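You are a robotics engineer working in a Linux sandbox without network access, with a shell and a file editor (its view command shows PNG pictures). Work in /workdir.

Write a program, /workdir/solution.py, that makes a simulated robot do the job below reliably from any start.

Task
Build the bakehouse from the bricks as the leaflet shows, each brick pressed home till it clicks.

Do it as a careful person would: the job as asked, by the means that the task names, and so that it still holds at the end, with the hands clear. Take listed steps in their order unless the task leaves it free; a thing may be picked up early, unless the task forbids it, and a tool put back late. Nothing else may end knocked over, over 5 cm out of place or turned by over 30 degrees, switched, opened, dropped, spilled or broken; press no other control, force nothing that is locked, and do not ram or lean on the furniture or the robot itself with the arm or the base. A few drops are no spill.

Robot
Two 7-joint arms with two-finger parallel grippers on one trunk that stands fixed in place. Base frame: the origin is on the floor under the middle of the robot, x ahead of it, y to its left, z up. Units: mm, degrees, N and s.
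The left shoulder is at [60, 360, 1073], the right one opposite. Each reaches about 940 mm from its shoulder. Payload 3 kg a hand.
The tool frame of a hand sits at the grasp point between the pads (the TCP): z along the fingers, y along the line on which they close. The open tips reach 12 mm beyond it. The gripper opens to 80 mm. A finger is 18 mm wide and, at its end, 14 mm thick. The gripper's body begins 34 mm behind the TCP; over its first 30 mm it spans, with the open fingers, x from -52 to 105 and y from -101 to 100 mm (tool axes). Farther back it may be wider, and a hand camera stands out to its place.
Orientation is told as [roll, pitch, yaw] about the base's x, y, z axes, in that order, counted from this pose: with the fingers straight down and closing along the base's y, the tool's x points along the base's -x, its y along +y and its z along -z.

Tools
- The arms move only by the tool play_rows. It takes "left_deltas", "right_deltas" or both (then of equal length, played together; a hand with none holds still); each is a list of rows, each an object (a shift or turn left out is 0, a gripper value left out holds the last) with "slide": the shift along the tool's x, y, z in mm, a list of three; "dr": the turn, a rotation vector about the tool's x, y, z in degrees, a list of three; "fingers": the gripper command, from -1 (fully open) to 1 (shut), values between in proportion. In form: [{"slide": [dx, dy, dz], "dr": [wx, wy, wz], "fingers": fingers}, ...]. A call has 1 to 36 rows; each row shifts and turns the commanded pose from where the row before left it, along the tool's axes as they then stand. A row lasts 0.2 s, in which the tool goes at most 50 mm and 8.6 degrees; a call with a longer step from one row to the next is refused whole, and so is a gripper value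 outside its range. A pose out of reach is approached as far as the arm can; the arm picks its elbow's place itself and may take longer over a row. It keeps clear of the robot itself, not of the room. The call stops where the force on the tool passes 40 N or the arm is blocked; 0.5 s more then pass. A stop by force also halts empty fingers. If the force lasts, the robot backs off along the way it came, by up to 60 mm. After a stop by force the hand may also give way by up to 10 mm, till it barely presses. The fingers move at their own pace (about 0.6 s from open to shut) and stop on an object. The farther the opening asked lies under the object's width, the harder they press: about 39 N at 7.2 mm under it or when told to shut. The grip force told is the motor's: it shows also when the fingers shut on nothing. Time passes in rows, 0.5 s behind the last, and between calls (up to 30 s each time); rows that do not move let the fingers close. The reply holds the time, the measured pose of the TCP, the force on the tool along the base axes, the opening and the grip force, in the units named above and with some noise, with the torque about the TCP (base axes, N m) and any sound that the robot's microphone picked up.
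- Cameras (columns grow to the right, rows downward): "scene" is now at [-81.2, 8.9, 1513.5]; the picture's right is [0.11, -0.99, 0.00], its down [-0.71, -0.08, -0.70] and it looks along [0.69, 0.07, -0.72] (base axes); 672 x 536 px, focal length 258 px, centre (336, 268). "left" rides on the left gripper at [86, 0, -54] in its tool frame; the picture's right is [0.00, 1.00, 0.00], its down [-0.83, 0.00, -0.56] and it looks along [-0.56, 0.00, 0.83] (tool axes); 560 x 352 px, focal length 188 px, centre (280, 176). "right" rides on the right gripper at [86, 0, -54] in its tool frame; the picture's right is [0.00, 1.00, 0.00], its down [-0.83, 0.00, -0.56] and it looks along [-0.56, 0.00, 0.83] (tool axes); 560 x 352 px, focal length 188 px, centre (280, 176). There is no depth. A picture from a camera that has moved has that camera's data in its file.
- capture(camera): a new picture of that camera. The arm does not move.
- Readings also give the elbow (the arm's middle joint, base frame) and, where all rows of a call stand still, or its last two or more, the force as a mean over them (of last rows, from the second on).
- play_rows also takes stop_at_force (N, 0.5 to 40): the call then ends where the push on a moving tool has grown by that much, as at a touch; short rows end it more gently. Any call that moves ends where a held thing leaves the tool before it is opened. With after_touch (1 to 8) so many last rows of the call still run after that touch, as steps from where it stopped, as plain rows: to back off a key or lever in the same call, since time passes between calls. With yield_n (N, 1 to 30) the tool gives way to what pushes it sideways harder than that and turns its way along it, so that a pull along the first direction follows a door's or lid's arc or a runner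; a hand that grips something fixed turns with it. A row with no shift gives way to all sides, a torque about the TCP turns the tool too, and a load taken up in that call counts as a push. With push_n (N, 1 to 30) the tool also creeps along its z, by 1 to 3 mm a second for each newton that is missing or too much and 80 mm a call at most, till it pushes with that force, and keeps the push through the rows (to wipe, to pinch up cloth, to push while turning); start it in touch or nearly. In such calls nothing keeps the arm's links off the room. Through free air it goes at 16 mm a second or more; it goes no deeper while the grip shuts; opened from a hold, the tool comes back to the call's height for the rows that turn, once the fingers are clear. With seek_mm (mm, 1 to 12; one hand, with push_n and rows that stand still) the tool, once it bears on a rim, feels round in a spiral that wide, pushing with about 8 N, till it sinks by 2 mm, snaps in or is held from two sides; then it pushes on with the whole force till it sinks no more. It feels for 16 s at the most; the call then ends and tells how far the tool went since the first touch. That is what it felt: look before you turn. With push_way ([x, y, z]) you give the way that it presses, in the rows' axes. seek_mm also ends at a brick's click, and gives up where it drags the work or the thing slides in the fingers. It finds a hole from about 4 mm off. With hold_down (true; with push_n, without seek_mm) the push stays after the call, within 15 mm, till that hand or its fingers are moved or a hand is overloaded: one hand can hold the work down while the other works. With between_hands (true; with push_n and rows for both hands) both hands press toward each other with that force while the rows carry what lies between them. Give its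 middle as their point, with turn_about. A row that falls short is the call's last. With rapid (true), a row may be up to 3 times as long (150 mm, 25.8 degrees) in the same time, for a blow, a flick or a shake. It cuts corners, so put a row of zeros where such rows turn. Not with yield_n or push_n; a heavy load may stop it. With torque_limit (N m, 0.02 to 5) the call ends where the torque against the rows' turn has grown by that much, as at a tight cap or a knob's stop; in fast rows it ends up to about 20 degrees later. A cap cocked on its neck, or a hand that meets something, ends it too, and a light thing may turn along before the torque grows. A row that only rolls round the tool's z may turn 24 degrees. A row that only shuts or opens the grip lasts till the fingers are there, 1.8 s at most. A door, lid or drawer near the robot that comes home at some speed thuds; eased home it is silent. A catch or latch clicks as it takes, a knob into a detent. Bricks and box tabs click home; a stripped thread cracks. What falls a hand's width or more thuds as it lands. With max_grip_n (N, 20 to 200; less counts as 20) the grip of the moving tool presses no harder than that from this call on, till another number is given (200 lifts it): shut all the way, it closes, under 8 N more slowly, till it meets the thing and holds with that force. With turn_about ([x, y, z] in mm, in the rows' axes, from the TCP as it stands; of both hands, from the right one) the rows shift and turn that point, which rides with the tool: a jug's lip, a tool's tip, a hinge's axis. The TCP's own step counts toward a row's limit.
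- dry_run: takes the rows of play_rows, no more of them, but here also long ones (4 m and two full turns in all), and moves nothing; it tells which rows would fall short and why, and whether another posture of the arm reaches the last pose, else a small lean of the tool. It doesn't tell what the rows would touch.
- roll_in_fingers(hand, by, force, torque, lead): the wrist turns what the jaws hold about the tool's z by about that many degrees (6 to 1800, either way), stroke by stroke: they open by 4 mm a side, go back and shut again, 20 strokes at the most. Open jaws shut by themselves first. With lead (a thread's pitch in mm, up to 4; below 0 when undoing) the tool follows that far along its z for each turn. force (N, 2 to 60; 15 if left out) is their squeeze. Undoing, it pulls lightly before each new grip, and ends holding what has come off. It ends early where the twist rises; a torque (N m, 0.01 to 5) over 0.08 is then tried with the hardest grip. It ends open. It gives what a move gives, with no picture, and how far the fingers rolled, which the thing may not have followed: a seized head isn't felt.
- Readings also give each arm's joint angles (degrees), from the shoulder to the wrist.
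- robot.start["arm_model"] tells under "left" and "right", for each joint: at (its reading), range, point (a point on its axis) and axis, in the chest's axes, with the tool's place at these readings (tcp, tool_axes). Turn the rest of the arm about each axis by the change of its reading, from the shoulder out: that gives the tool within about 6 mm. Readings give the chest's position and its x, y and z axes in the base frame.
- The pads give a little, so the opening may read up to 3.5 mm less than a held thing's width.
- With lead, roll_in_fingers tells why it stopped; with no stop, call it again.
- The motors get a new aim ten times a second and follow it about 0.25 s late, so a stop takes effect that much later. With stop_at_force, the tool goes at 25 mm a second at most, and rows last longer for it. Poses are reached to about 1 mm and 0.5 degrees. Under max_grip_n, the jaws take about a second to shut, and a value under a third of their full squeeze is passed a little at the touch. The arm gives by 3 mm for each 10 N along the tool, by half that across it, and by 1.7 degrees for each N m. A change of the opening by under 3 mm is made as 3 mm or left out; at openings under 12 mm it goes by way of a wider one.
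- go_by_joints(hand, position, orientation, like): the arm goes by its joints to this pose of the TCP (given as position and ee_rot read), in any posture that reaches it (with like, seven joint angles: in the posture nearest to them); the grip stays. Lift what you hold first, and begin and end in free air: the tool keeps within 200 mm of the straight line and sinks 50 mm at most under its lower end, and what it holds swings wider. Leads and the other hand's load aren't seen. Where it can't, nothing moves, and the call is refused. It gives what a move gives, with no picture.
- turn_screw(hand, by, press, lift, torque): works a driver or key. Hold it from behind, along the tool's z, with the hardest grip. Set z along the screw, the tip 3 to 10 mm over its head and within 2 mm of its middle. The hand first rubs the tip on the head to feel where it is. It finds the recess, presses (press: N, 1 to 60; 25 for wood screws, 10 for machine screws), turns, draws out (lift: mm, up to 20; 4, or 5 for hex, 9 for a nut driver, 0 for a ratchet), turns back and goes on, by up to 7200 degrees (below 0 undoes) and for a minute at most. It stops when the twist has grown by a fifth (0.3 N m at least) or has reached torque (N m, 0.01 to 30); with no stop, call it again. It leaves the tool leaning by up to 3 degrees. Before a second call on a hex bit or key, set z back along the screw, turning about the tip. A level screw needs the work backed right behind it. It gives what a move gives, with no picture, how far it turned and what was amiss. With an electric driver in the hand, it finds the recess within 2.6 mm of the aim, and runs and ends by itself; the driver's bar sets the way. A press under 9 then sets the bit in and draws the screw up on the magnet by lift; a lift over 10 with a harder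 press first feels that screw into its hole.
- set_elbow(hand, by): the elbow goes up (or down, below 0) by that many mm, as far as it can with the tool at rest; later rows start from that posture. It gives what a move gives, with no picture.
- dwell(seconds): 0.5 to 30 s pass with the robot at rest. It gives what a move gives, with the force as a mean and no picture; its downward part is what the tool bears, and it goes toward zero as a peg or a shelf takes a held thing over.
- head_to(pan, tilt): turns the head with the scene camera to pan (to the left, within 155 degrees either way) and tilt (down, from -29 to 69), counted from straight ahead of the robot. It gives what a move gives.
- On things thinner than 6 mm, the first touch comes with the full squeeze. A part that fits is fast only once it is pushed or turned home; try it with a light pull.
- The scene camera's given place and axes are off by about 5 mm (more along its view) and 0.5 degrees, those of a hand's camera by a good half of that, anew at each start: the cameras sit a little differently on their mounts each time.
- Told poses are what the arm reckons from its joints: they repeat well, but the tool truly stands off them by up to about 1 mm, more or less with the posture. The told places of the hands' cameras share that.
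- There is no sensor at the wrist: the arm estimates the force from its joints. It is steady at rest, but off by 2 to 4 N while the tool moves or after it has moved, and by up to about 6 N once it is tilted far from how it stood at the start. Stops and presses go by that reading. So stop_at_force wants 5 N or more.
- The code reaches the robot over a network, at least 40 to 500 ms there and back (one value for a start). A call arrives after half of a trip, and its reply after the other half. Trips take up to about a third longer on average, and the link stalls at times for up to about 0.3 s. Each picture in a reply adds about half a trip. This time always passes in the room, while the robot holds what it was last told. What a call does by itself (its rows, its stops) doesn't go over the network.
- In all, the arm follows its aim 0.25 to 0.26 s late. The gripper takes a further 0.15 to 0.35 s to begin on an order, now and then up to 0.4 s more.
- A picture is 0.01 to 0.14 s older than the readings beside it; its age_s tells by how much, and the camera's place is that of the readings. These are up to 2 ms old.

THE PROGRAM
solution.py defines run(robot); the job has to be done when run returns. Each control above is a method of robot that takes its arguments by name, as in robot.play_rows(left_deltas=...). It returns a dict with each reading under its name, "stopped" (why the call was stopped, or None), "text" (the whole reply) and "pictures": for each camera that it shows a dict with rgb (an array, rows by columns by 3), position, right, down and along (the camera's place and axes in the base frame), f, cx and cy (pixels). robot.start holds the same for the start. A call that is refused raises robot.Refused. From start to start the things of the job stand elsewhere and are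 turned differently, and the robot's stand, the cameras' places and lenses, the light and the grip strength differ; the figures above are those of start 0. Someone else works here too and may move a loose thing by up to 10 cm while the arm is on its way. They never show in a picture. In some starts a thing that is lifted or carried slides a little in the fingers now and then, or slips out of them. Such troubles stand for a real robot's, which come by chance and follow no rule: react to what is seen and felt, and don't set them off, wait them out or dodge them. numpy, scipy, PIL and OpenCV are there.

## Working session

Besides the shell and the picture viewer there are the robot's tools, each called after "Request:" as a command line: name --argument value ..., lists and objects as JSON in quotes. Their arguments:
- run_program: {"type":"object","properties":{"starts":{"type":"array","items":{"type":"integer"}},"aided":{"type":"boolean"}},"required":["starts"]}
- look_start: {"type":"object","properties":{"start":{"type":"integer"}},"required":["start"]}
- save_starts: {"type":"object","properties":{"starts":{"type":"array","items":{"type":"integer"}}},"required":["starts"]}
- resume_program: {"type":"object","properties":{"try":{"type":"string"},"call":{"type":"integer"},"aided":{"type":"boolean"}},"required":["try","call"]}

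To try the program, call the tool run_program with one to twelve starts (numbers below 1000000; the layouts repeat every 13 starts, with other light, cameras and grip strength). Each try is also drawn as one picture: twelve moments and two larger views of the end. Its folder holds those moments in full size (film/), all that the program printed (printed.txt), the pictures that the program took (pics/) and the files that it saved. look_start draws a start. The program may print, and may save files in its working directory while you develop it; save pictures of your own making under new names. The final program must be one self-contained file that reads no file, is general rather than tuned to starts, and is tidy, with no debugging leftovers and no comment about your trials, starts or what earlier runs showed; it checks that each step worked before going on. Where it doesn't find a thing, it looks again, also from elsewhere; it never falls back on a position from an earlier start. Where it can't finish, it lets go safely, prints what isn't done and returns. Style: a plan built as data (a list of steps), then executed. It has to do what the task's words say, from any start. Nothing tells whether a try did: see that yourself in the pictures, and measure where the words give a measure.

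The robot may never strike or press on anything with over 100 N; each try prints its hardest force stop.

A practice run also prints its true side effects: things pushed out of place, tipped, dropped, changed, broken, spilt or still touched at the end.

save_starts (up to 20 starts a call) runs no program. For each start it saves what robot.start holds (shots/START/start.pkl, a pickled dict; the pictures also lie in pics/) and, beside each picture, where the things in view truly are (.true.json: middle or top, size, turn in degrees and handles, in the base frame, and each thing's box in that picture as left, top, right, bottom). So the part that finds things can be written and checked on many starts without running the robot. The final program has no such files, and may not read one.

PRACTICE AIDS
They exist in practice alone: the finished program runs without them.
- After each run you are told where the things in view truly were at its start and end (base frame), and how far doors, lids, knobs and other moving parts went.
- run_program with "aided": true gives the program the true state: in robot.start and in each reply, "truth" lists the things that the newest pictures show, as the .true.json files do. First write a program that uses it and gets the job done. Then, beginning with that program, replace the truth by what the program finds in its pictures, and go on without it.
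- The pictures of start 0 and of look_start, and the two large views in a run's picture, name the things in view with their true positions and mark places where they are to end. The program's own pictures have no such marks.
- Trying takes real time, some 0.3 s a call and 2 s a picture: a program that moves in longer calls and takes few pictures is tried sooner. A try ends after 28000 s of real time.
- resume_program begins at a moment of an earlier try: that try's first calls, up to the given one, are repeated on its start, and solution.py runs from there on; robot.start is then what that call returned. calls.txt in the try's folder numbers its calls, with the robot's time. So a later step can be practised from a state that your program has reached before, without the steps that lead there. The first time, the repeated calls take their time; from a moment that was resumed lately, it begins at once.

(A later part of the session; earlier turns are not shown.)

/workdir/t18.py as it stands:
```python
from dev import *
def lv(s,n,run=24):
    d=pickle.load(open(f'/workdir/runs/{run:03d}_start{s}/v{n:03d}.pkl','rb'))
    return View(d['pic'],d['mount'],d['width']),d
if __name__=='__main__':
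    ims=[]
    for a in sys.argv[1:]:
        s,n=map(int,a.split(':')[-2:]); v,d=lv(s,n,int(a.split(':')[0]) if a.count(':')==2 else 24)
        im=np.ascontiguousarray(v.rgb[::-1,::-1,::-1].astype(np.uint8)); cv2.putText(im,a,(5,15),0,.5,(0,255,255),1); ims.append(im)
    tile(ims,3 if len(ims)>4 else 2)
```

```bash
cd /workdir; sed -n 330,545p src/b_vision.py; cat src/d_map.py
```

```text
            model[near] = shares @ colours
            seen_detail, model_detail = seen - local_mean(seen), model - local_mean(model)
            gain = np.clip((local_mean(seen_detail * model_detail) + 10) / (local_mean(model_detail ** 2) + 10), 0, 3)
            residual = seen_detail - gain * model_detail
            error = local_mean((residual ** 2).sum(-1, keepdims=True))
            weight = near[..., None] / (1 + error / (3 * np.median(error[near]) + 4))
        palette = np.zeros((256, 1, 3), np.uint8)
        palette[shades, 0] = np.clip(0.8 * colours + 20, 0, 255)
        slopes = []
        for i in free:
            nudge = np.eye(6)[i] * nudges[i] * soft
            ahead, back = (shrunk(cv2.applyColorMap(drawing(result.pose @ pose(d[:3], d[3:])), palette))
                           for d in (nudge, -nudge))
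            change = blur(ahead - back, soft) / (0.8 * 2 * nudge[i])
            slopes.append((gain * (change - local_mean(change)))[near].ravel())
        slopes, weights, errors = np.array(slopes, float), np.repeat(weight[near], 3), residual[near].ravel()
        weights = weights / (np.average(errors ** 2, weights=weights) * 12 * np.pi * soft ** 2 + 1e-6)
        information = np.zeros((6, 6))
        information[np.ix_(free, free)] = (slopes * weights) @ slopes.T
        stiffness = leeway[free] ** -2
        step = np.zeros(6)
        step[free] = np.linalg.solve(information[np.ix_(free, free)] + np.diag(stiffness),
                                     slopes @ (weights * errors) - stiffness * six(inv(prior) @ result.pose)[free])
        misfit = np.sqrt((errors ** 2).sum() / ((seen_detail[near] ** 2).sum() + 1e-6))
        result = Fit(result.pose @ pose(step[:3], step[3:]), information, misfit)
    return result


Sighting = namedtuple("Sighting", "kind pose score distance patch cut")


def patches_of(mask):
    mask = cv2.morphologyEx(np.uint8(mask), cv2.MORPH_CLOSE, disc(1))
    contours = cv2.findContours(np.uint8(opened(mask, 2)), cv2.RETR_EXTERNAL, cv2.CHAIN_APPROX_SIMPLE)[0]
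    return [cv2.drawContours(np.zeros_like(mask), [contour], 0, 1, -1) > 0 for contour in contours]


def readings_of(view, patch, table, hidden):
    """The parts that would explain a patch, the best first."""
    outline = hull(view.on_plane(hull(pixels_of(patch)), table + 10))
    middle = flat(*(outline.max(0) + outline.min(0)) / 2, table)
    distance = norm(middle[:3, 3] - view.eye)
    if (not 120 < cv2.contourArea(outline) < 32000 or np.ptp(outline, axis=0).max() > 300
            or distance > 2.2 * (view.eye[2] - table)):
        return []
    colour = view.colour_of(patch)
    cut = grown(patch, 3)[hidden].any()
    readings = [Sighting(UNKNOWN, middle, 0.65, distance, patch, cut)]
    for kind in KINDS:
        if kind.colour == colour and kind not in (GREY, BLACK):
            at = match_outline(view, kind, patch, hidden, middle, 14, kind.period / 2)
            at = fit_rim(view, kind, patch, hidden, at, ON_TABLE)
            drawn = view.parts_cover([(kind, at)])
            shown = drawn & (patch | ~hidden & (view.family == TABLE))
            whole = shown.sum() / (cv2.contourArea(hull(view.project(carry(at, kind.shell)))) + 1)
            score = (shown & patch).sum() / (shown | patch).sum() * min(1, whole + 0.12)
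            kind = view.neutral_brick(patch, at) if kind is WHITE else kind
            readings.append(Sighting(kind, at, score, distance, patch, cut))
    return sorted(readings, key=lambda reading: -reading.score)


def sight_parts(view, table, hidden):
    """What lies on the table in one picture; a patch that no part fits is an unknown thing."""
    sightings = []
    for patch in patches_of((view.family != TABLE) & ~hidden):
        found = readings_of(view, patch, table, hidden)[:1]
        if found and found[0].score < 0.78:
            pieces = [piece for family in range(GREENISH, WARM + 1)
                      for piece in patches_of(patch & (view.family == family))]
            split = [s for piece in pieces if len(pieces) > 1 for s in readings_of(view, piece, table, hidden)[:1]]
            if any(s.score > found[0].score + 0.1 for s in split):
                found = split
        sightings += [s for s in found if not s.cut or s.score > 0.78 and s.kind is not ROUND]
    return sightings


def examine(view, kind, patch, guess, hidden):
    """Fits a sighted part closely. Which way a slope falls is told by its looks."""
    fits, group = [], [(kind, np.eye(4))]
    for turn in range(0, 360, {ROOF: 180, YELLOW: 90}.get(kind, 360)):
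        rough = match_outline(view, kind, patch, hidden, guess @ flat(0, 0, 0, turn), 14, 25)
        rough = fit_looks(view, group, rough, (10, 10, 0, 0, 0, 10), (2.5, 1.8, 1.3), hidden).pose
        fits.append(fit_looks(view, group, rough, ON_TABLE, (0.9, 0.8, 0.7), hidden))
    return min(fits, key=lambda fit: fit.misfit + 0.03 * abs(fit.pose[2, 3] - guess[2, 3])
               - min(view.hole_contrast(kind, fit.pose), 0.4))


def measure(view, group, guess, hidden, leeway, radius=15, yaw_range=9):
    """Fits the first part of a group, with the rest on it, within a radius of a guessed pose.
    Returns None for a poor fit; one that glare spoils still counts if the outline agrees."""
    kind, scales = group[0][0], (1.2, 0.8, 0.7)
    stuff = view.family == GREENISH if kind is BASE else view.family != TABLE
    rough = guess
    if radius:
        near = view.parts_cover([(kind, guess)])
        patches = [patch for patch in patches_of(stuff & ~hidden) if (patch & near).sum() > 0.15 * patch.sum()]
        if not patches:
            return None
        patch = np.any(patches, 0) & stuff
        outside = hidden | (view.family != TABLE) & ~patch
        rough = match_outline(view, kind, patch, outside, guess, radius, yaw_range)
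        rough = fit_rim(view, kind, patch, outside, rough, np.multiply(leeway, (1, 1, 1, 0, 0, 1)))
        scales = (2.2, 1.6) + scales
    fit = fit_looks(view, group, rough, leeway, scales, hidden, prior=level(rough, guess[2, 3]))
    drawn = view.parts_cover([(kind, fit.pose)])
    shown = ~hidden & ~view.parts_cover([(other, fit.pose @ at) for other, at in group[1:]], 2)
    wrong = ~grown(~drawn, 2) & (view.family == TABLE) | grown(drawn, 8) & ~grown(drawn, 4) & stuff
    return fit if fit.misfit < (0.88 if (wrong & shown).sum() < 0.02 * (drawn & shown).sum() else 0.45) else None


def gauge_table(view):
    """The table's height, from how large the base plate looks; None unless all of it is in view."""
    for patch in sorted(patches_of((view.family == GREENISH) & ~view.blind), key=np.sum)[-1:]:
        middle, sides, yaw = cv2.minAreaRect(hull(view.on_plane(hull(pixels_of(patch)), view.eye[2] - 300)))
        if 1.3 < max(sides) / min(sides) < 2 and not grown(patch, 3)[view.blind].any():
            scale = np.sqrt(4 * np.prod(BASE.half) / np.prod(sides))
            place = view.eye + scale * 1.04 * (np.r_[middle, view.eye[2] - 300] - view.eye) - (0, 0, PLATE)
            guess = flat(*place, yaw + 90 * (sides[0] < sides[1]))
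            fit = measure(view, [(BASE, np.eye(4))], guess, view.blind, (30, 30, 30, 0, 0, 10))
            return fit and fit.pose[2, 3]
    return None


def solve_mount(sights, guess, doubt):
    """From fits of one part in several views: how the camera really sits on its mount, the part's
    pose, and how badly the views disagree. doubt is how far the guessed height may be off."""
    floor = np.diag((0.3, 0.3, 0.3, 0.7, 0.7, 0.25)) ** 2
    roots = [inv(np.linalg.cholesky(inv(fit.information + 0.01 * np.eye(6)) + floor)) for _, fit in sights]

    def unpack(values):
        return pose(values[:3], values[3:6]), guess @ flat(*values[6:])

    def errors(values):
        mount, at = unpack(values)
        return np.concatenate([root @ six(inv(view.told @ mount @ view.from_base @ fit.pose) @ at)
                               for root, (view, fit) in zip(roots, sights)]
                              + [values / (3, 3, 5, 0.4, 0.4, 0.4, 100, 100, doubt, 100)])

    result = least_squares(errors, np.zeros(10), loss="soft_l1")
    return *unpack(result.x), np.sqrt(np.mean(result.fun ** 2))


FAMILIES = {"neutral": {NEUTRAL}, "red": {REDDISH}, "orange": {WARM}, "yellow": {WARM},
            "brown": {WARM, REDDISH, NEUTRAL}}


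class Search:
    """Several views in which to find a stray part among known ones. It may lie any way up, also on the house."""

    def __init__(self, views, kind, parts):
        self.views, self.kind, self.parts = views, kind, parts
        self.signs = [self.signs_in(view) for view in views]

    def signs_in(self, view):
        """For each pixel: 1 if it may show the stray, -1 if it doesn't, 0 if there is no telling."""
        families = FAMILIES[self.kind.colour]
        alike = [(kind, at) for kind, at in self.parts if FAMILIES.get(kind.colour, families) & families]
        stray = np.isin(view.family, list(families)) & (view.chroma(view.logs)[0] > -0.14) & ~view.parts_cover(alike, 4)
        return np.select([view.blind, np.isin(view.family, (TABLE, GREENISH)), opened(stray, 2)], [0, -1, 1], 0)

    def trace(self, points):
        """The places among some points at which the views agree on the stray, the likeliest first."""
        votes = np.zeros(len(points))
        for view, sign in zip(self.views, self.signs):
            pixels = np.clip(view.project(points), 0, view.size - 1).astype(int)
            votes += blur(np.float32(np.where(sign < 0, -1.5, sign)), 2)[pixels[:, 1], pixels[:, 0]]
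        places = []
        while votes.max() > 1.1 and len(places) < 3:
            near = norm(points - points[np.argmax(votes)], axis=1) < 35
            places.append(points[near & (votes > 0.8 * votes.max())].mean(0))
            votes[near] = 0
        return places

    def outlines(self, place):
        """The poses round a place, clearly unlike each other, in which the stray's outline fits the views."""
        kind = self.kind
        ball = place + (norm(kind.middle - kind.box[0]) + 6) * Rotation.create_group("I").apply((0, 0.3, 0.95))
        patches = [(sign > 0) & view.cover([ball]) for view, sign in zip(self.views, self.signs)]
        rims = [(view, rim_between(grown(patch, 1) & (sign >= 0), sign < 0)[::3])
                for view, patch, sign in zip(self.views, patches, self.signs)]

        def overlap(at):
            drawn = [view.parts_cover([(kind, at)]) & (sign != 0) for view, sign in zip(self.views, self.signs)]
            return np.logical_and(drawn, patches).sum() / (np.logical_or(drawn, patches).sum() + 1)

        turns = [(0, pitch, 0) for pitch in range(0, 360 if kind.form == "slope" else 181, 45)]
        turns += [(90, 0, 0), (-90, 0, 0)] * (kind.period > 90)
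        starts = [flat(*place, yaw) @ pose(turn=turn) @ pose(-kind.middle)
                  for turn in turns for yaw in range(0, 360, 30)]
        fits = [fit_rims(kind, rims, at, (10, 10, 10, 30, 30, 30)) for at in sorted(starts, key=overlap)[-40:]]
        fits = sorted(((overlap(at), at) for at in fits), key=lambda fit: -fit[0])
        poses = []
        for score, at in fits:
            stances = [stance for other in poses for stance in kind.stances(other)]
            if score > max(0.6, fits[0][0] - 0.1) and all(norm(six(inv(stance) @ at)[3:]) > 25 for stance in stances):
                poses.append(at)
        return poses[:8]

    def fit(self, place):
        """The stray's pose round a place; which way up it lies is told by its looks. None if nothing fits."""
        hidden = [view.blind | view.parts_cover(self.parts, 2) & (sign <= 0)
                  for view, sign in zip(self.views, self.signs)]
        best = (np.inf, None)
        for at in self.outlines(place):
            for scales in ((1.8, 1.2), (0.9,)):
                fits = []
                for view, mask in zip(self.views, hidden):
                    fits.append(fit_looks(view, [(self.kind, np.eye(4))], at, (1, 1, 1, 2, 2, 2), scales, mask))
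                    at = fits[-1].pose
            misfit = np.mean([fit.misfit for fit in fits]) - 0.03 * (at[2, 2] > 0.98)
            best = min(best, (misfit, at), key=lambda option: option[0])
        return best[1]
# ------------------------------------------------------------------------------------------
# What is on the table

HAND_BODY = [corners((-22, 22), (-102, 102), (-100, -33)), corners((-53, -20), (-17, 17), (-80, -41)),
             corners((20, 106), (-15, 15), (-100, -46)), corners((-55, 55), (-55, 55), (-220, -100))]
WRIST = corners((-175, 175), (-140, 140), (-420, -195))  # comes down low when the hand leans far over
HAND_AXES = np.array([(1, 0, 0), (0, 1, 0), (0, 0, 1), (0, 0.8, 0.6), (0, -0.8, 0.6)])


def hand_pieces(width):
    return np.array(finger_pieces(width) + HAND_BODY)


def footprint(kind, at):
    return hull(carry(at, kind.box))


def distance_between(one, other):
    """The distance between two convex polygons, at least; below 0 where they overlap."""
    edges = np.concatenate([polygon - np.roll(polygon, 1, 0) for polygon in (one, other)])
    normals = edges[:, ::-1] * (1, -1) / (norm(edges, axis=1, keepdims=True) + 1e-9)
    a, b = one @ normals.T, other @ normals.T
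    return np.maximum(a.min(0) - b.max(0), b.min(0) - a.max(0)).max()


class Obstacles:
    """Things as convex columns, which a hand that comes from above has to stay clear of."""

    def __init__(self, things):
        things = list(things) or [(UNKNOWN, flat(0, 0, -1e4))]
        self.points = np.array([carry(at, kind.column) for kind, at in things])
        self.axes = np.array([np.r_[at[:3, :3].T, [at[:3, :3] @ kind.slant]] for kind, at in things])
        self.own = np.einsum("npi,nai->nap", self.points, self.axes)

    def gaps(self, tool, pieces):
        """Each obstacle's least distance from pieces that ride with the tool."""
        def apart(a, b):
            return np.maximum(a.min(-1) - b.max(-1), b.min(-1) - a.max(-1)).max(-1)

        pieces = carry(tool, np.r_[pieces, [WRIST]] if tool[2, 2] > -0.94 else pieces)
        hand_axes = HAND_AXES @ tool[:3, :3].T
        by_hand = apart((hand_axes @ pieces.transpose(0, 2, 1))[:, None], hand_axes @ self.points.transpose(0, 2, 1))
        by_own = apart(self.axes @ pieces.transpose(0, 2, 1)[:, None], self.own)
        return np.maximum(by_hand, by_own).min(0)

    def gap(self, tool, pieces):
        return self.gaps(tool, pieces).min()


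class Slab:
    """A strip of what stands leaning back beyond the free table top: the leaflet."""

    column = np.array([(x, y, z) for y in (-20, 20)
                       for x, z in ((0, -200), (400, -200), (400, 300), (120, 300), (0, 0))], float)
    slant = np.array([-300, 0, 120]) / np.hypot(300, 120)


class Item:
    """Something loose on the table, with what the pictures so far took it for.
    It is wanted if it has been matched with a part that is still to be built in."""

    def __init__(self, sighting):
        self.votes, self.poses, self.wanted = Counter(), {}, False
        self.add(sighting)

    def add(self, sighting):
        trust = (sighting.score - 0.6) * (0.15 if sighting.cut else 1)
        merit = trust * (300 / sighting.distance) ** 2
        self.votes = Counter({kind: 0.9 * votes for kind, votes in self.votes.items()})
        self.votes[sighting.kind] += min(trust, merit)
        if merit > 0.6 * self.poses.get(sighting.kind.shape, (0,))[0]:
            self.poses[sighting.kind.shape] = (merit, sighting.pose)
        self.kind = max(self.votes, key=self.votes.get)

    def belief(self, kind):
        """How likely it is of a kind; a part of the same shape may have been taken for it."""
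        alike = min(0.1, sum(votes for other, votes in self.votes.items() if other.shape == kind.shape))
        return (self.votes[kind] + alike) / (sum(self.votes.values()) + 0.3)

    @property
    def pose(self):
        return self.poses[self.kind.shape][1]

    @pose.setter
    def pose(self, at):
        """Takes a close measurement, which outweighs far sightings."""
        self.poses = dict.fromkeys([*self.poses, self.kind.shape], (2.0, at))

    @property
    def footprint(self):
        return footprint(self.kind, self.pose)


class TableMap:
    """The table's height, where its top has been seen, and the loose things on it."""

    CORNER, CELL, SHAPE = np.array([300.0, -900.0]), 5.0, (200, 360)

    def __init__(self, height):
        self.height = height
        self.top = np.zeros(self.SHAPE[::-1], np.uint8)
        self.items = []

    def cells(self, points):
        return np.int32(np.round((points - self.CORNER) / self.CELL))

    def note(self, view, covered):
        """Brings the map up to date with a picture; returns each item with its sighting in it."""
        hidden = view.blind | covered
        bare = (view.family == TABLE) & ~hidden
        laid = view.from_above(opened(bare, 3), self.height, self.CORNER, self.SHAPE, self.CELL)
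        reach = cv2.circle(np.zeros_like(self.top), self.cells(view.eye[:2]).tolist(),
                           int(2.5 * (view.eye[2] - self.height) / self.CELL), 1, -1)
        self.top |= (laid > 0.9) & (reach > 0)
        for item in list(self.items):
            core = view.cover([carry(item.pose, corners((-5, 5), (-5, 5), (2, min(item.kind.height, 9))))])
            if (core & bare).sum() > max(5, 0.7 * core.sum()):
                self.items.remove(item)
        seen = {}
        for sighting in sight_parts(view, self.height, hidden):
            outline = footprint(sighting.kind, sighting.pose)
            middle = sighting.pose[:2, 3]
            same = [item for item in self.items if item not in seen and distance_between(item.footprint, outline) < -6]
            if same:
                item = min(same, key=lambda item: norm(item.pose[:2, 3] - middle))
                item.add(sighting)
            else:
                item = Item(sighting)
                self.items.append(item)
            seen[item] = sighting
        for item in seen:
            self.drop_doubles(item)
        return {item: sighting for item, sighting in seen.items() if item in self.items}

    def forget(self, item):
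        self.items = [other for other in self.items if other is not item]

    def drop_doubles(self, item):
        """Of two items in one place, the one with less support goes."""
        for other in list(self.items):
            if other is not item and item in self.items and distance_between(item.footprint, other.footprint) < -12:
                self.items.remove(min(item, other, key=lambda one: max(one.votes.values())))

    def mark(self, outline):
        """Counts an outline as table top. What was seen deep inside it was a part of the house."""
        cv2.fillConvexPoly(self.top, self.cells(outline), 1)
        self.items = [item for item in self.items if distance_between(item.footprint, outline) > -8]

    def known_top(self):
        """The table top, with the gaps that things on it leave closed."""
        top = self.top.copy()
        for item in self.items:
            cv2.fillConvexPoly(top, self.cells(item.footprint), 1)
        return cv2.morphologyEx(top, cv2.MORPH_CLOSE, disc(7))

    def backdrop(self):
        """Slabs along the far end of the known top."""
        top, slabs = self.known_top(), []
        for row in range(0, self.SHAPE[1], 8):
            filled = np.r_[top[row:row + 8].all(0), False]
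            if filled.sum() > 20:
                first = np.argmax(filled)
                x, y = self.CORNER + self.CELL * np.array([first + np.argmin(filled[first:]), row + 3.5])
                slabs.append((Slab, flat(x, y, self.height)))
        return slabs
```

```bash
cd /workdir; ls; cat probes/dbg.py; cat seg.py; cat t38.py; ls runs | tail -15
```

```text
__pycache__
build.sh
col.py
colrows.pkl
dev.py
drops.json
ed.py
geo.py
gm.py
lib0.py
mont.py
pics
probes
rectleaf.py
runs
seatdata.py
seg.py
shots
simplan.py
solution.py
src
src_024
src_026
src_031
src_033
src_034
st.py
start0
t1.py
t10.py
t11.py
t12.py
t13.py
t14.py
t15.py
t16.py
t17.py
t18.py
t19.py
t2.py
t20.py
t21.py
t22.py
t23.py
t24.py
t25.py
t26.py
t27.py
t28.py
t29.py
t3.py
t30.py
t31.py
t32.py
t33.py
t34.py
t35.py
t36.py
t37.py
t38.py
t4.py
t5.py
t6.py
t7.py
t8.py
t9.py
vis0.py
work
import pickle, time, traceback, os, io
np.set_printoptions(precision=2, suppress=True, linewidth=200)
LOG = open('log.txt', 'w')
def log(*a):
    print(*a, file=LOG, flush=True)
G = dict(n=0, truth={}, b=None, calls=0)
_call = Arm.call
def _c(self, control, **a):
    G['calls'] += 1
    _call(self, control, **a)
    if control == 'capture': G['truth'] = self.reply.get('truth') or []
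    elif control != 'play_rows': log('   call', control, self.side, self.tool[:3, 3], self.reply['stopped'])
    if control != 'play_rows':
        for l in self.reply['text'].splitlines():
            if 'heard' in l: log('   SOUND', l)
Arm.call = _c
_look0 = Arm.look
def _look(self):
    v = _look0(self)
    r, b = self.reply, G['b']
    pickle.dump(dict(pic=r['pictures'][self.side], width=self.width, side=self.side, truth=r.get('truth'), mount=self.mount,
                     load=self.load and (self.load.kind.name, self.load.at, self.load.gripped), table=b.table.height, built=len(b.planner.built),
                     base=b.planner.base and b.planner.base.pose, tool=self.tool), open(f"v{G['n']:03d}.pkl", 'wb'))
    odd = [(t['name'][:22], t['centre'], t['tilt']) for t in G['truth'] if t.get('tilt', 0) > 1 and ('brick' in t['name'] or 'plate' in t['name'])]
    log(f"  look v{G['n']:03d} c{G['calls']} {self.side} at", self.tool[:3, 3], round(heading(self.tool)), 't', r['t'], 'cpu', round(time.process_time()), 'J', np.round(self.reply[self.side + '_joint angles']).astype(int).tolist(), *(['TILTED', odd] if odd else []))
    G['n'] += 1
    return v
Arm.look = _look
_play = Arm.play
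def _p(self, poses, width=None, pressing=False, **o):
    try: ok = _play(self, poses, width, pressing, **o)
    except Trouble:
        log(f"   play c{G['calls']} RAISED at", self.tool[:3, 3], self.reply['stopped']); raise
    r = self.reply
    extra = [l for l in r['text'].splitlines() if 'heard' in l or 'reach' in l or 'left the' in l]
    if o or not ok or extra or pressing:
        log(f"   {'bear' if pressing else 'play'} c{G['calls']}", self.side[0], len(poses), {k: v for k, v in o.items() if k != 'push_way'} or '', 'at', self.tool[:3, 3], 'off', six(inv(poses[-1]) @ self.tool), 'F', r[self.side + '_wrist_force'], 'w', self.width, (r['stopped'] or '')[:70], extra or '')
    return ok
Arm.play = _p
def wrap_fn(name, show):
    f = globals()[name]
    def g(*a, **k):
        r = f(*a, **k); show(r, *a); return r
    globals()[name] = g
def near_truth(at):
    ts = [t for t in G['truth'] if 'centre' in t]
    if not ts: return ''
    t = min(ts, key=lambda t: norm(np.array(t['centre'][:2]) - at[:2, 3]))
    return f"| {t['name'][:26]} {t['centre']} {t['yaw']}"
wrap_fn('solve_mount', lambda r, *a: log('  mount', six(r[0]), 'target', six(r[1]), 'discord', round(r[2], 2), len(a[0])))
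wrap_fn('measure', lambda r, *a: log('  measure', a[1][0][0].name, *((six(r.pose), round(r.misfit, 2)) if r else [None])))
wrap_fn('examine', lambda r, *a: log('  examine x ->', a[1].name, six(r.pose), round(r.misfit, 2), near_truth(r.pose)))
def wrap_m(cls, name, before=None, after=None):
    f = getattr(cls, name)
    def g(*a, **k):
        if before: before(*a)
        r = f(*a, **k)
        if after: after(r, *a)
        return r
    setattr(cls, name, g)
def _shared(b):
    d = {'robot': b.robot, 'UNKNOWN': UNKNOWN}
    d.update({f'K{i}': k for i, k in enumerate(KINDS)}); d.update({f'S{i}': k for i, k in enumerate(PLAN)})
    d.update({c.__name__: c for c in (Builder, Arm, TableMap, Planner, Item, Load)})
    return d
def _plain(b):
    kn = lambda k: k.name
    item = lambda i: dict(votes={kn(k): v for k, v in i.votes.items()}, poses=i.poses, kind=kn(i.kind), pose=i.pose)
    return dict(height=b.table.height, top=b.table.top, items=[item(i) for i in b.table.items], base=item(b.planner.base), built=len(b.planner.built),
                arms=[dict(aim=a.aim, mount=a.mount, heard=a.heard) for a in b.arms], surveys=b.surveys, n=G['n'], calls=G['calls'])
def _restore(b, d):
    K = {k.name: k for k in KINDS + [UNKNOWN]}
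    def item(x):
        i = Item(Sighting(K[x['kind']], x['pose'], 0.9, 300, None, False))
        i.votes, i.poses = Counter({K[k]: v for k, v in x['votes'].items()}), x['poses']
        return i
    b.table.height, b.table.top, b.table.items = d['height'], d['top'], [item(x) for x in d['items']]
    b.planner.base, b.planner.built = item(d['base']), PLAN[:d['built']]
    for a, x in zip(b.arms, d['arms']): a.aim, a.mount, a.heard = x['aim'], x['mount'], x['heard']
    b.surveys = d['surveys']
    G.update(n=d['n'], calls=d['calls'])
def _state(b, *a):
    pickle.dump(_plain(b), open(f"s{G['calls']:04d}.pkl", 'wb'))
    log(f"STATE c{G['calls']} built {len(b.planner.built)} next {b.planner.remaining[0].kind.name}")
def _map(b):
    log('MAP', round(b.table.height, 2), [(i.kind.name, i.pose[:2, 3].round().tolist(), round(float(i.belief(i.kind)), 2), int(i.wanted)) for i in b.table.items])
wrap_m(Builder, '__init__', after=lambda r, b, *a: G.update(b=b))
wrap_m(Builder, 'advance', before=_state)
wrap_m(Builder, 'perform', before=lambda b, m: log('PERFORM', type(m).__name__, m.arm.side, m.item.kind.name, six(m.item.pose)[[0, 1, 5]], 'tilt', round(norm(yaw_and_lean(m.hand)[1])), m.shift if isinstance(m, Drag) else ('step' if m.step else six(m.goal)[[0, 1, 5]])))
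wrap_m(Builder, 'measure_load', after=lambda r, b, arm, *a: log('  load', six(inv(arm.load.gripped) @ arm.load.at), G.get('misfit')))
wrap_fn('fit_looks', lambda r, *a: G.update(misfit=round(float(r.misfit), 2)))
wrap_m(Builder, 'measure_seat', after=lambda r, b, arm, *a: (G.update(home=r), log('  seat: part off', six(inv(r @ arm.load.at) @ arm.tool @ arm.load.at))))
wrap_m(Builder, 'get_bearings', after=lambda r, b: _map(b))
wrap_m(Builder, 'recover', after=lambda r, b: _map(b))
wrap_m(Builder, 'touch', after=lambda r, b, arm, kind, at: log('  TOUCH', arm.side, kind.name, round(r, 2), 'seen', round(at[2, 3], 2)))
wrap_m(Builder, 'press', before=lambda b, arm, local: log(' PRESS', arm.side, local[:3, 3]))
wrap_m(Arm, 'settle', after=lambda r, arm, goal, sw: log('  settled', six(inv(arm.tool) @ goal)))
def _pushed(r, arm, height, *a):
    log('  PUSHED gap', round(r, 2), 'clicked', arm.heard['click'] > G['clicks'], *((arm.load.kind.name, 'tool off home', six(inv(G['home']) @ arm.tool)) if arm.load else ('bare',)))
wrap_m(Arm, 'push_home', before=lambda arm, *a: G.update(clicks=arm.heard['click']), after=_pushed)
wrap_m(Arm, 'rub', before=lambda arm, *a: log('  RUB', *a[1:]))
_print = print
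def print(*a, **k):
    _print(*a, **k)
    if 'file' not in k: _print('!!', *a, file=LOG, flush=True)
_run = run
def run(robot):
    try:
        if robot.start['t'] > 0:
            d = pickle.load(open(open('/workdir/resume.txt').read().strip(), 'rb'))
            Builder.get_bearings = lambda b: _restore(b, d)
        _run(robot)
        log('END calls', G['calls'], 'cpu', round(time.process_time()))
    except Exception:
        log(traceback.format_exc()); _print('CRASH', traceback.format_exc().splitlines()[-1])
import sys,re
# usage: seg.py run_start built [maxlines] : log lines of the step with that many parts built
f=open(f'runs/{sys.argv[1]}/log.txt').read().split('\n')
on=False;out=[]
for l in f:
    m=re.match(r'STATE c\d+ built (\d+)',l)
    if m: on=int(m.group(1))==int(sys.argv[2])
    if on:
        l=re.sub(r" J \[.*?\]","",l); l=re.sub(r" t [\d.]+ cpu \d+","",l); l=re.sub(r'\s+',' ',l)
        out.append(l[:210])
pat=sys.argv[3] if len(sys.argv)>3 else '.'
print('\n'.join(l for l in out if re.search(pat,l)))
from t18 import *
K={k.name:k for k in KINDS}
ims=[]
for a in sys.argv[1:]:
    run,s,n,radius=map(int,a.split(':'))
    v,d=lv(s,n,run)
    group=[(BASE,np.eye(4))]+[(st.kind,st.at) for st in PLAN[:d['built']]]
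    hidden=v.blind|(v.cover([carry(v.tool@d['load'][1],K[d['load'][0]].box)],4) if d['load'] else False)
    fits=[]
    _f=fit_looks
    def fl(*a,**k):
        r=_f(*a,**k); fits.append(r); return r
    globals()['fit_looks']=fl
    import dev; dev.fit_looks=fl
    r=dev.measure(v,group,d['base'],hidden,ON_SITE,radius)
    dev.fit_looks=_f; globals()['fit_looks']=_f
    f=fits[-1] if fits else None
    if f:
        drawn=v.parts_cover([(BASE,f.pose)]); shown=~hidden&~v.parts_cover([(o,f.pose@at) for o,at in group[1:]],2)
        w1=~grown(~drawn,2)&(v.family==TABLE)&shown; w2=grown(drawn,8)&~grown(drawn,4)&(v.family==GREENISH)&shown
        print(a,r is not None,six(d['base']),six(f.pose),round(f.misfit,2),w1.sum(),w2.sum(),(drawn&shown).sum())
    at=f.pose if f else d['base']
    ims+=[overlay(v),overlay(v,[(k,at@p) for k,p in group],fam=True)]
tile(ims,4)
031_start107
032_start102
033_start106
034_start200
034_start201
034_start202
034_start203
034_start204
034_start205
034_start206
034_start207
034_start208
034_start209
034_start210
034_start211
```

```bash
cd /workdir; export OMP_NUM_THREADS=1 OPENBLAS_NUM_THREADS=1; python seg.py 034_start204 12 | head -90; cat t18.py dev.py
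```

```text
STATE c509 built 12 next white round brick
 play c510 l 27 at [636.5 480.2 973.6] off [ 2.91 -1.77 -0.6 -0. -0.2 -0.3 ] F [0.6, -0.3, -1.2] w 41.0 
 look v108 c513 right at [587.9 -54.7 811.1] 2
 look v109 c515 right at [587.3 -54.9 914.5] -150
 examine x -> white round brick [587.99 -52.19 739.39 0. 0. 14.41] 0.31 
 look v110 c518 left at [588.1 -52.2 813.2] -16
 look v111 c520 left at [556.4 -27.7 914.2] 142
 examine x -> white round brick [587.86 -52.5 739.59 0. 0. 4.12] 0.22 
 look v112 c523 right at [587.9 -52.1 814. ] 4
 look v113 c525 right at [587.3 -53.4 914. ] -150
 examine x -> white round brick [587.08 -52.21 740.11 0. 0. 7.36] 0.25 
PERFORM Carry right white round brick [587.08 -52.21 7.36] tilt 0 step
 play c527 r 9 {'stop_at_force': 7} at [587.4 -52.3 759.1] off [-0.3 -0.13 -0.35 0.1 -0.1 0.26] F [0.0, 0.5, -0.4] w 25.0 
 play c528 r 1 {'max_grip_n': 200} at [587.4 -52.3 759.2] off [-0.3 -0.13 -0.45 0.1 -0.1 0.26] F [0.0, 0.4, -0.5] w 14.8 
 look v114 c530 right at [587.2 -52.1 793.5] 7
 load [ 0.08 0.01 -0. 0. -0. -0. ] 0.55
 look v115 c532 right at [ 693.6 -106.5 900.9] 60
 measure green base plate [ 668.87 -115. 739.03 -0.8 0.34 -88.74] 0.69
 load [-1.15 -0.03 -0. 0. 0. -0. ] 0.65
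 seat: part off [-2.41 -0.11 32.9 -0.1 0. -1.26]
 play c534 r 8 {'stop_at_force': 7} at [ 694.7 -104.7 875. ] off [ 0.31 -0.21 0.5 -0. 0.1 -0.24] F [-1.4, -0.2, -0.9] w 14.8 
 look v116 c535 right at [ 694.7 -104.7 875. ] 62
 measure green base plate [ 669.7 -113.8 739.24 0.12 0.3 -88.99] 0.69
 load [-0.76 -0.02 -0. 0. -0. 0. ] 0.59
 seat: part off [ 0.34 -0.18 7. -0. 0.1 0.49]
 settled [ 0.15 0.18 -0.2 0.1 0.3 -0.11]
 bear c541 r 9 at [ 694.9 -104.8 872.1] off [ -1.77 -1.69 -11.48 0.3 -0.42 -0.11] F [-3.7, 0.3, 18.0] w 14.8 
 bear c542 r 4 at [ 694.7 -104.8 872. ] off [ -2.98 -2.46 -15.1 0.5 -0.72 -0.11] F [-0.9, -0.4, 22.4] w 14.8 
 bear c543 r 3 at [ 694.9 -104.5 871.8] off [ -3.76 -2.78 -17.26 0.6 -0.72 -0.1 ] F [-2.3, -0.8, 27.2] w 14.8 
 RUB 0.7 2.2
 bear c544 r 9 at [ 694.5 -104.6 871.7] off [-0.57 -0.41 -2.32 0.1 -0.22 -0.11] F [-2.4, 1.8, 4.0] w 14.8 
 bear c545 r 35 at [ 695.3 -105.6 871.7] off [-0.09 -1.6 -2.32 0. -0.22 -0.11] F [2.4, 0.7, 1.8] w 14.8 
 bear c546 r 5 at [ 695.1 -105.6 871.7] off [-1.16 -2.27 -8.38 0.3 -0.52 -0.11] F [3.4, 2.3, 12.4] w 14.8 
 bear c547 r 5 at [ 695.2 -105.6 871.5] off [ -2.52 -3.29 -15. 0.4 -0.62 -0.11] F [2.4, 0.8, 22.2] w 14.8 
 bear c548 r 4 at [ 695.1 -105. 867.8] off [ -3.41 -3.22 -13.77 0.4 -0.72 -0.11] F [4.2, 1.9, 19.8] w 15.1 
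 bear c549 r 8 at [ 694.2 -104.8 868. ] off [ 0.24 0.1 -0.06 -0.1 -0.12 -0.11] F [-0.4, 2.3, -3.0] w 15.1 
 PUSHED gap 0.0 clicked False white round brick tool off home [-0.04 0.22 -0. -0.1 -0.3 0.11]
 play c550 r 1 {'max_grip_n': 20} at [ 694.2 -104.8 868. ] off [ 0.24 0.1 -0.06 -0.1 -0.12 -0.11] F [-0.2, 2.3, -3.2] w 15.1 
 play c551 r 1 {'max_grip_n': 20} at [ 694.2 -104.8 868. ] off [ 0.24 0.1 -0.06 -0.1 -0.12 -0.11] F [-0.2, 2.4, -3.1] w 25.2 
 play c552 r 2 at [ 694.3 -105.2 912.1] off [ 0.54 -0.18 0.83 -0.1 -0.12 -0.11] F [-1.0, 1.8, -2.4] w 25.2 ['heard: thud']
 PRESS right [ -8. 24. 144.7]
 look v117 c554 right at [ 694. -105.7 939.1] 91
 measure green base plate [ 663.54 -118.26 739.11 -0.21 -0.53 -89.18] 0.65
 play c556 r 6 {'stop_at_force': 7} at [ 687.2 -109.6 889.9] off [-0.33 0.22 0.05 -0.1 0.1 0.12] F [-0.5, 0.4, 1.1] w 0.0 
 bear c557 r 8 at [ 685.7 -111. 877. ] off [ 0.24 -0.02 0.03 -0. 0.1 0.12] F [-1.2, -0.2, 0.1] w 0.0 
 bear c558 r 3 at [ 687.4 -110.1 877.4] off [ 0.18 0.02 -0.35 -0. 0.1 0.12] F [-0.7, 0.5, -2.2] w 0.0 
 PUSHED gap -7.05 clicked False bare
 PRESS right [ -8. 24. 144.7]
 look v118 c561 right at [ 688. -110.3 939.4] 91
 measure green base plate [ 664.33 -119.03 739.59 -0.21 -0.89 -89.17] 0.71
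 play c563 r 6 {'stop_at_force': 7} at [ 688.1 -111. 890.5] off [ 0.32 0.12 -0.55 -0. 0.1 0.12] F [-2.5, 1.2, -0.4] w 0.0 
 bear c564 r 9 at [ 686.8 -111.9 876.8] off [ 0.39 -0.32 -0.38 -0. 0.1 0.12] F [-1.8, 1.6, -1.1] w 0.0 
 bear c565 r 4 at [ 688.1 -111.1 876.8] off [ 0.42 0.12 -0.55 -0. 0.1 0.12] F [-2.1, -0.5, -1.3] w 0.0 
 PUSHED gap -7.65 clicked False bare
!! Trying again, since the white round brick didn't stay on its studs.
MAP 739.75 [('yellow slope', [861.0, -451.0], 0.87, 1)]
 look v119 c568 right at [ 627.1 -133.9 940.1] -158
 measure green base plate [ 663.6 -118.3 739.21 -0.17 -0.45 -89.08] 0.65
 measure green base plate None
 look v120 c571 left at [750.6 397.2 914.7] -177
 look v121 c573 left at [750.3 227. 914. ] 169
 look v122 c575 left at [753.3 55.4 914.3] 156
 look v123 c578 right at [ 750.2 -397.9 914.9] 177
 look v124 c580 right at [ 751.2 -227.8 915.2] -169
 look v125 c582 right at [754.4 -56.5 915.3] -157
 look v126 c584 right at [ 926.1 -304.1 838. ] -176
 look v127 c586 right at [ 856.8 -307.2 814.8] -171
 look v128 c588 right at [ 916.3 -278. 838. ] 139
 look v129 c590 right at [ 857.7 -317.2 815.4] 94
 look v130 c592 right at [ 771.4 -292.5 836.9] 48
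 look v131 c594 right at [ 857.4 -308.1 815.4] 4
 look v132 c596 right at [ 857.6 -299.4 814.5] -92
!! Standing the fallen white round brick up.
!! Trying again, since the white round brick lies where no grip gets at it.
 look v133 c600 right at [ 818. -302.5 914.6] -176
MAP 739.75 [('yellow slope', [861.0, -451.0], 0.9, 1), ('unknown thing', [965.0, -301.0], 0.29, 0)]
 look v134 c602 right at [ 627. -133. 939.9] -159
 measure green base plate [ 663.47 -118.2 739.22 -0.25 -0.35 -89.15] 0.64
 measure green base plate None
 look v135 c605 left at [690.4 444.2 914.2] -172
 look v136 c607 left at [689.7 274.7 914. ] 172
 look v137 c609 left at [693. 104.6 914.2] 158
 look v138 c612 right at [ 689.8 -444.4 914.1] 172
 look v139 c614 right at [ 690.9 -275.2 915.1] -173
 look v140 c616 right at [ 693.8 -104.2 914.9] -158
 look v141 c618 right at [ 926.9 -303.6 837.5] -176
 look v142 c620 right at [ 856.8 -307.4 814.7] -172
 look v143 c622 right at [ 916.2 -278. 838. ] 138
 look v144 c624 right at [ 857.6 -316.6 815. ] 94
 look v145 c626 right at [ 771.6 -292.4 837. ] 48
from dev import *
def lv(s,n,run=24):
    d=pickle.load(open(f'/workdir/runs/{run:03d}_start{s}/v{n:03d}.pkl','rb'))
    return View(d['pic'],d['mount'],d['width']),d
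if __name__=='__main__':
    ims=[]
    for a in sys.argv[1:]:
        s,n=map(int,a.split(':')[-2:]); v,d=lv(s,n,int(a.split(':')[0]) if a.count(':')==2 else 24)
        im=np.ascontiguousarray(v.rgb[::-1,::-1,::-1].astype(np.uint8)); cv2.putText(im,a,(5,15),0,.5,(0,255,255),1); ims.append(im)
    tile(ims,3 if len(ims)>4 else 2)
import glob,pickle,json,time,sys
exec(''.join(open(f).read() for f in sorted(glob.glob('/workdir/src/[a-y]_*.py'))))
np.set_printoptions(precision=2,suppress=True,linewidth=170)
TN={'green base plate':BASE,'orange two-by-two building plate':ORANGE,'grey two-by-two brick':GREY,'white two-by-six arch brick':ARCH,'white two-by-two brick':WHITE,'brown two-by-eight building plate':BEAM,'red two-by-two brick':RED,'red two-by-three sloped brick':ROOF,'black two-by-two brick':BLACK,'brown two-by-two brick':BROWN,'white round brick':ROUND,'yellow two-by-two sloped brick':YELLOW}
def truth(s):
    d={}
    for c in ['scene','left','right']:
        for t in json.load(open(f'/workdir/shots/{s}/pics/000_{c}.true.json'))['things']: d[(t['name'],tuple(t['centre']))]=t
    return [t for t in d.values() if t['name'] in TN]
FC=np.array([(0,0,0),(150,80,120),(0,180,0),(200,200,200),(0,0,255),(0,160,255)],np.uint8)
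def overlay(view,parts=(),sc=1,fam=False,col=(0,255,255)):
    im=FC[view.family] if fam else view.rgb[...,::-1].astype(np.uint8).copy()
    im=cv2.resize(im,None,fx=sc,fy=sc,interpolation=cv2.INTER_NEAREST if fam else cv2.INTER_CUBIC)
    for c in cv2.findContours(view.hand.astype(np.uint8),cv2.RETR_LIST,cv2.CHAIN_APPROX_SIMPLE)[0]: cv2.polylines(im,[((c+.5)*sc).astype(np.int32)],True,(255,200,0),1)
    for kind,at in parts:
        eye=carry(inv(at),view.eye)
        for P,n,sh in kind.faces:
            if sh in (6,7,8,9,11): continue
            for p in P[(eye-P[:,0])@n>0]: cv2.polylines(im,[np.round((view.project(carry(at,p))*sc-.5)*16).astype(np.int32)],True,col,1,cv2.LINE_AA,4)
    return np.ascontiguousarray(im[::-1,::-1])
def tile(ims,cols,name='/workdir/pics/a.png'):
    h=max(i.shape[0] for i in ims);w=max(i.shape[1] for i in ims)
    ims=[np.pad(i,((0,h-i.shape[0]),(0,w-i.shape[1]),(0,0))) for i in ims]
    while len(ims)%cols: ims.append(ims[0]*0)
    cv2.imwrite(name,np.vstack([np.hstack(ims[i:i+cols]) for i in range(0,len(ims),cols)]))
def loadv(run,n):
    d=pickle.load(open(glob.glob(f'/workdir/runs/{run:03d}_*/v{n:03d}.pkl')[0],'rb'))
    return View(d['pic'],d['mount'],d['width']),d
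def crop(view,im,at,kind,sc,m=15):
    px=view.project(carry(at,kind.box));lo=np.clip(px.min(0)-m,0,None).astype(int);hi=np.minimum(px.max(0)+m,view.size).astype(int)
    return np.ascontiguousarray(im[::-1,::-1][lo[1]*sc:hi[1]*sc,lo[0]*sc:hi[0]*sc][::-1,::-1])Exception ignored on flushing sys.stdout:
BrokenPipeError: [Errno 32] Broken pipe
```

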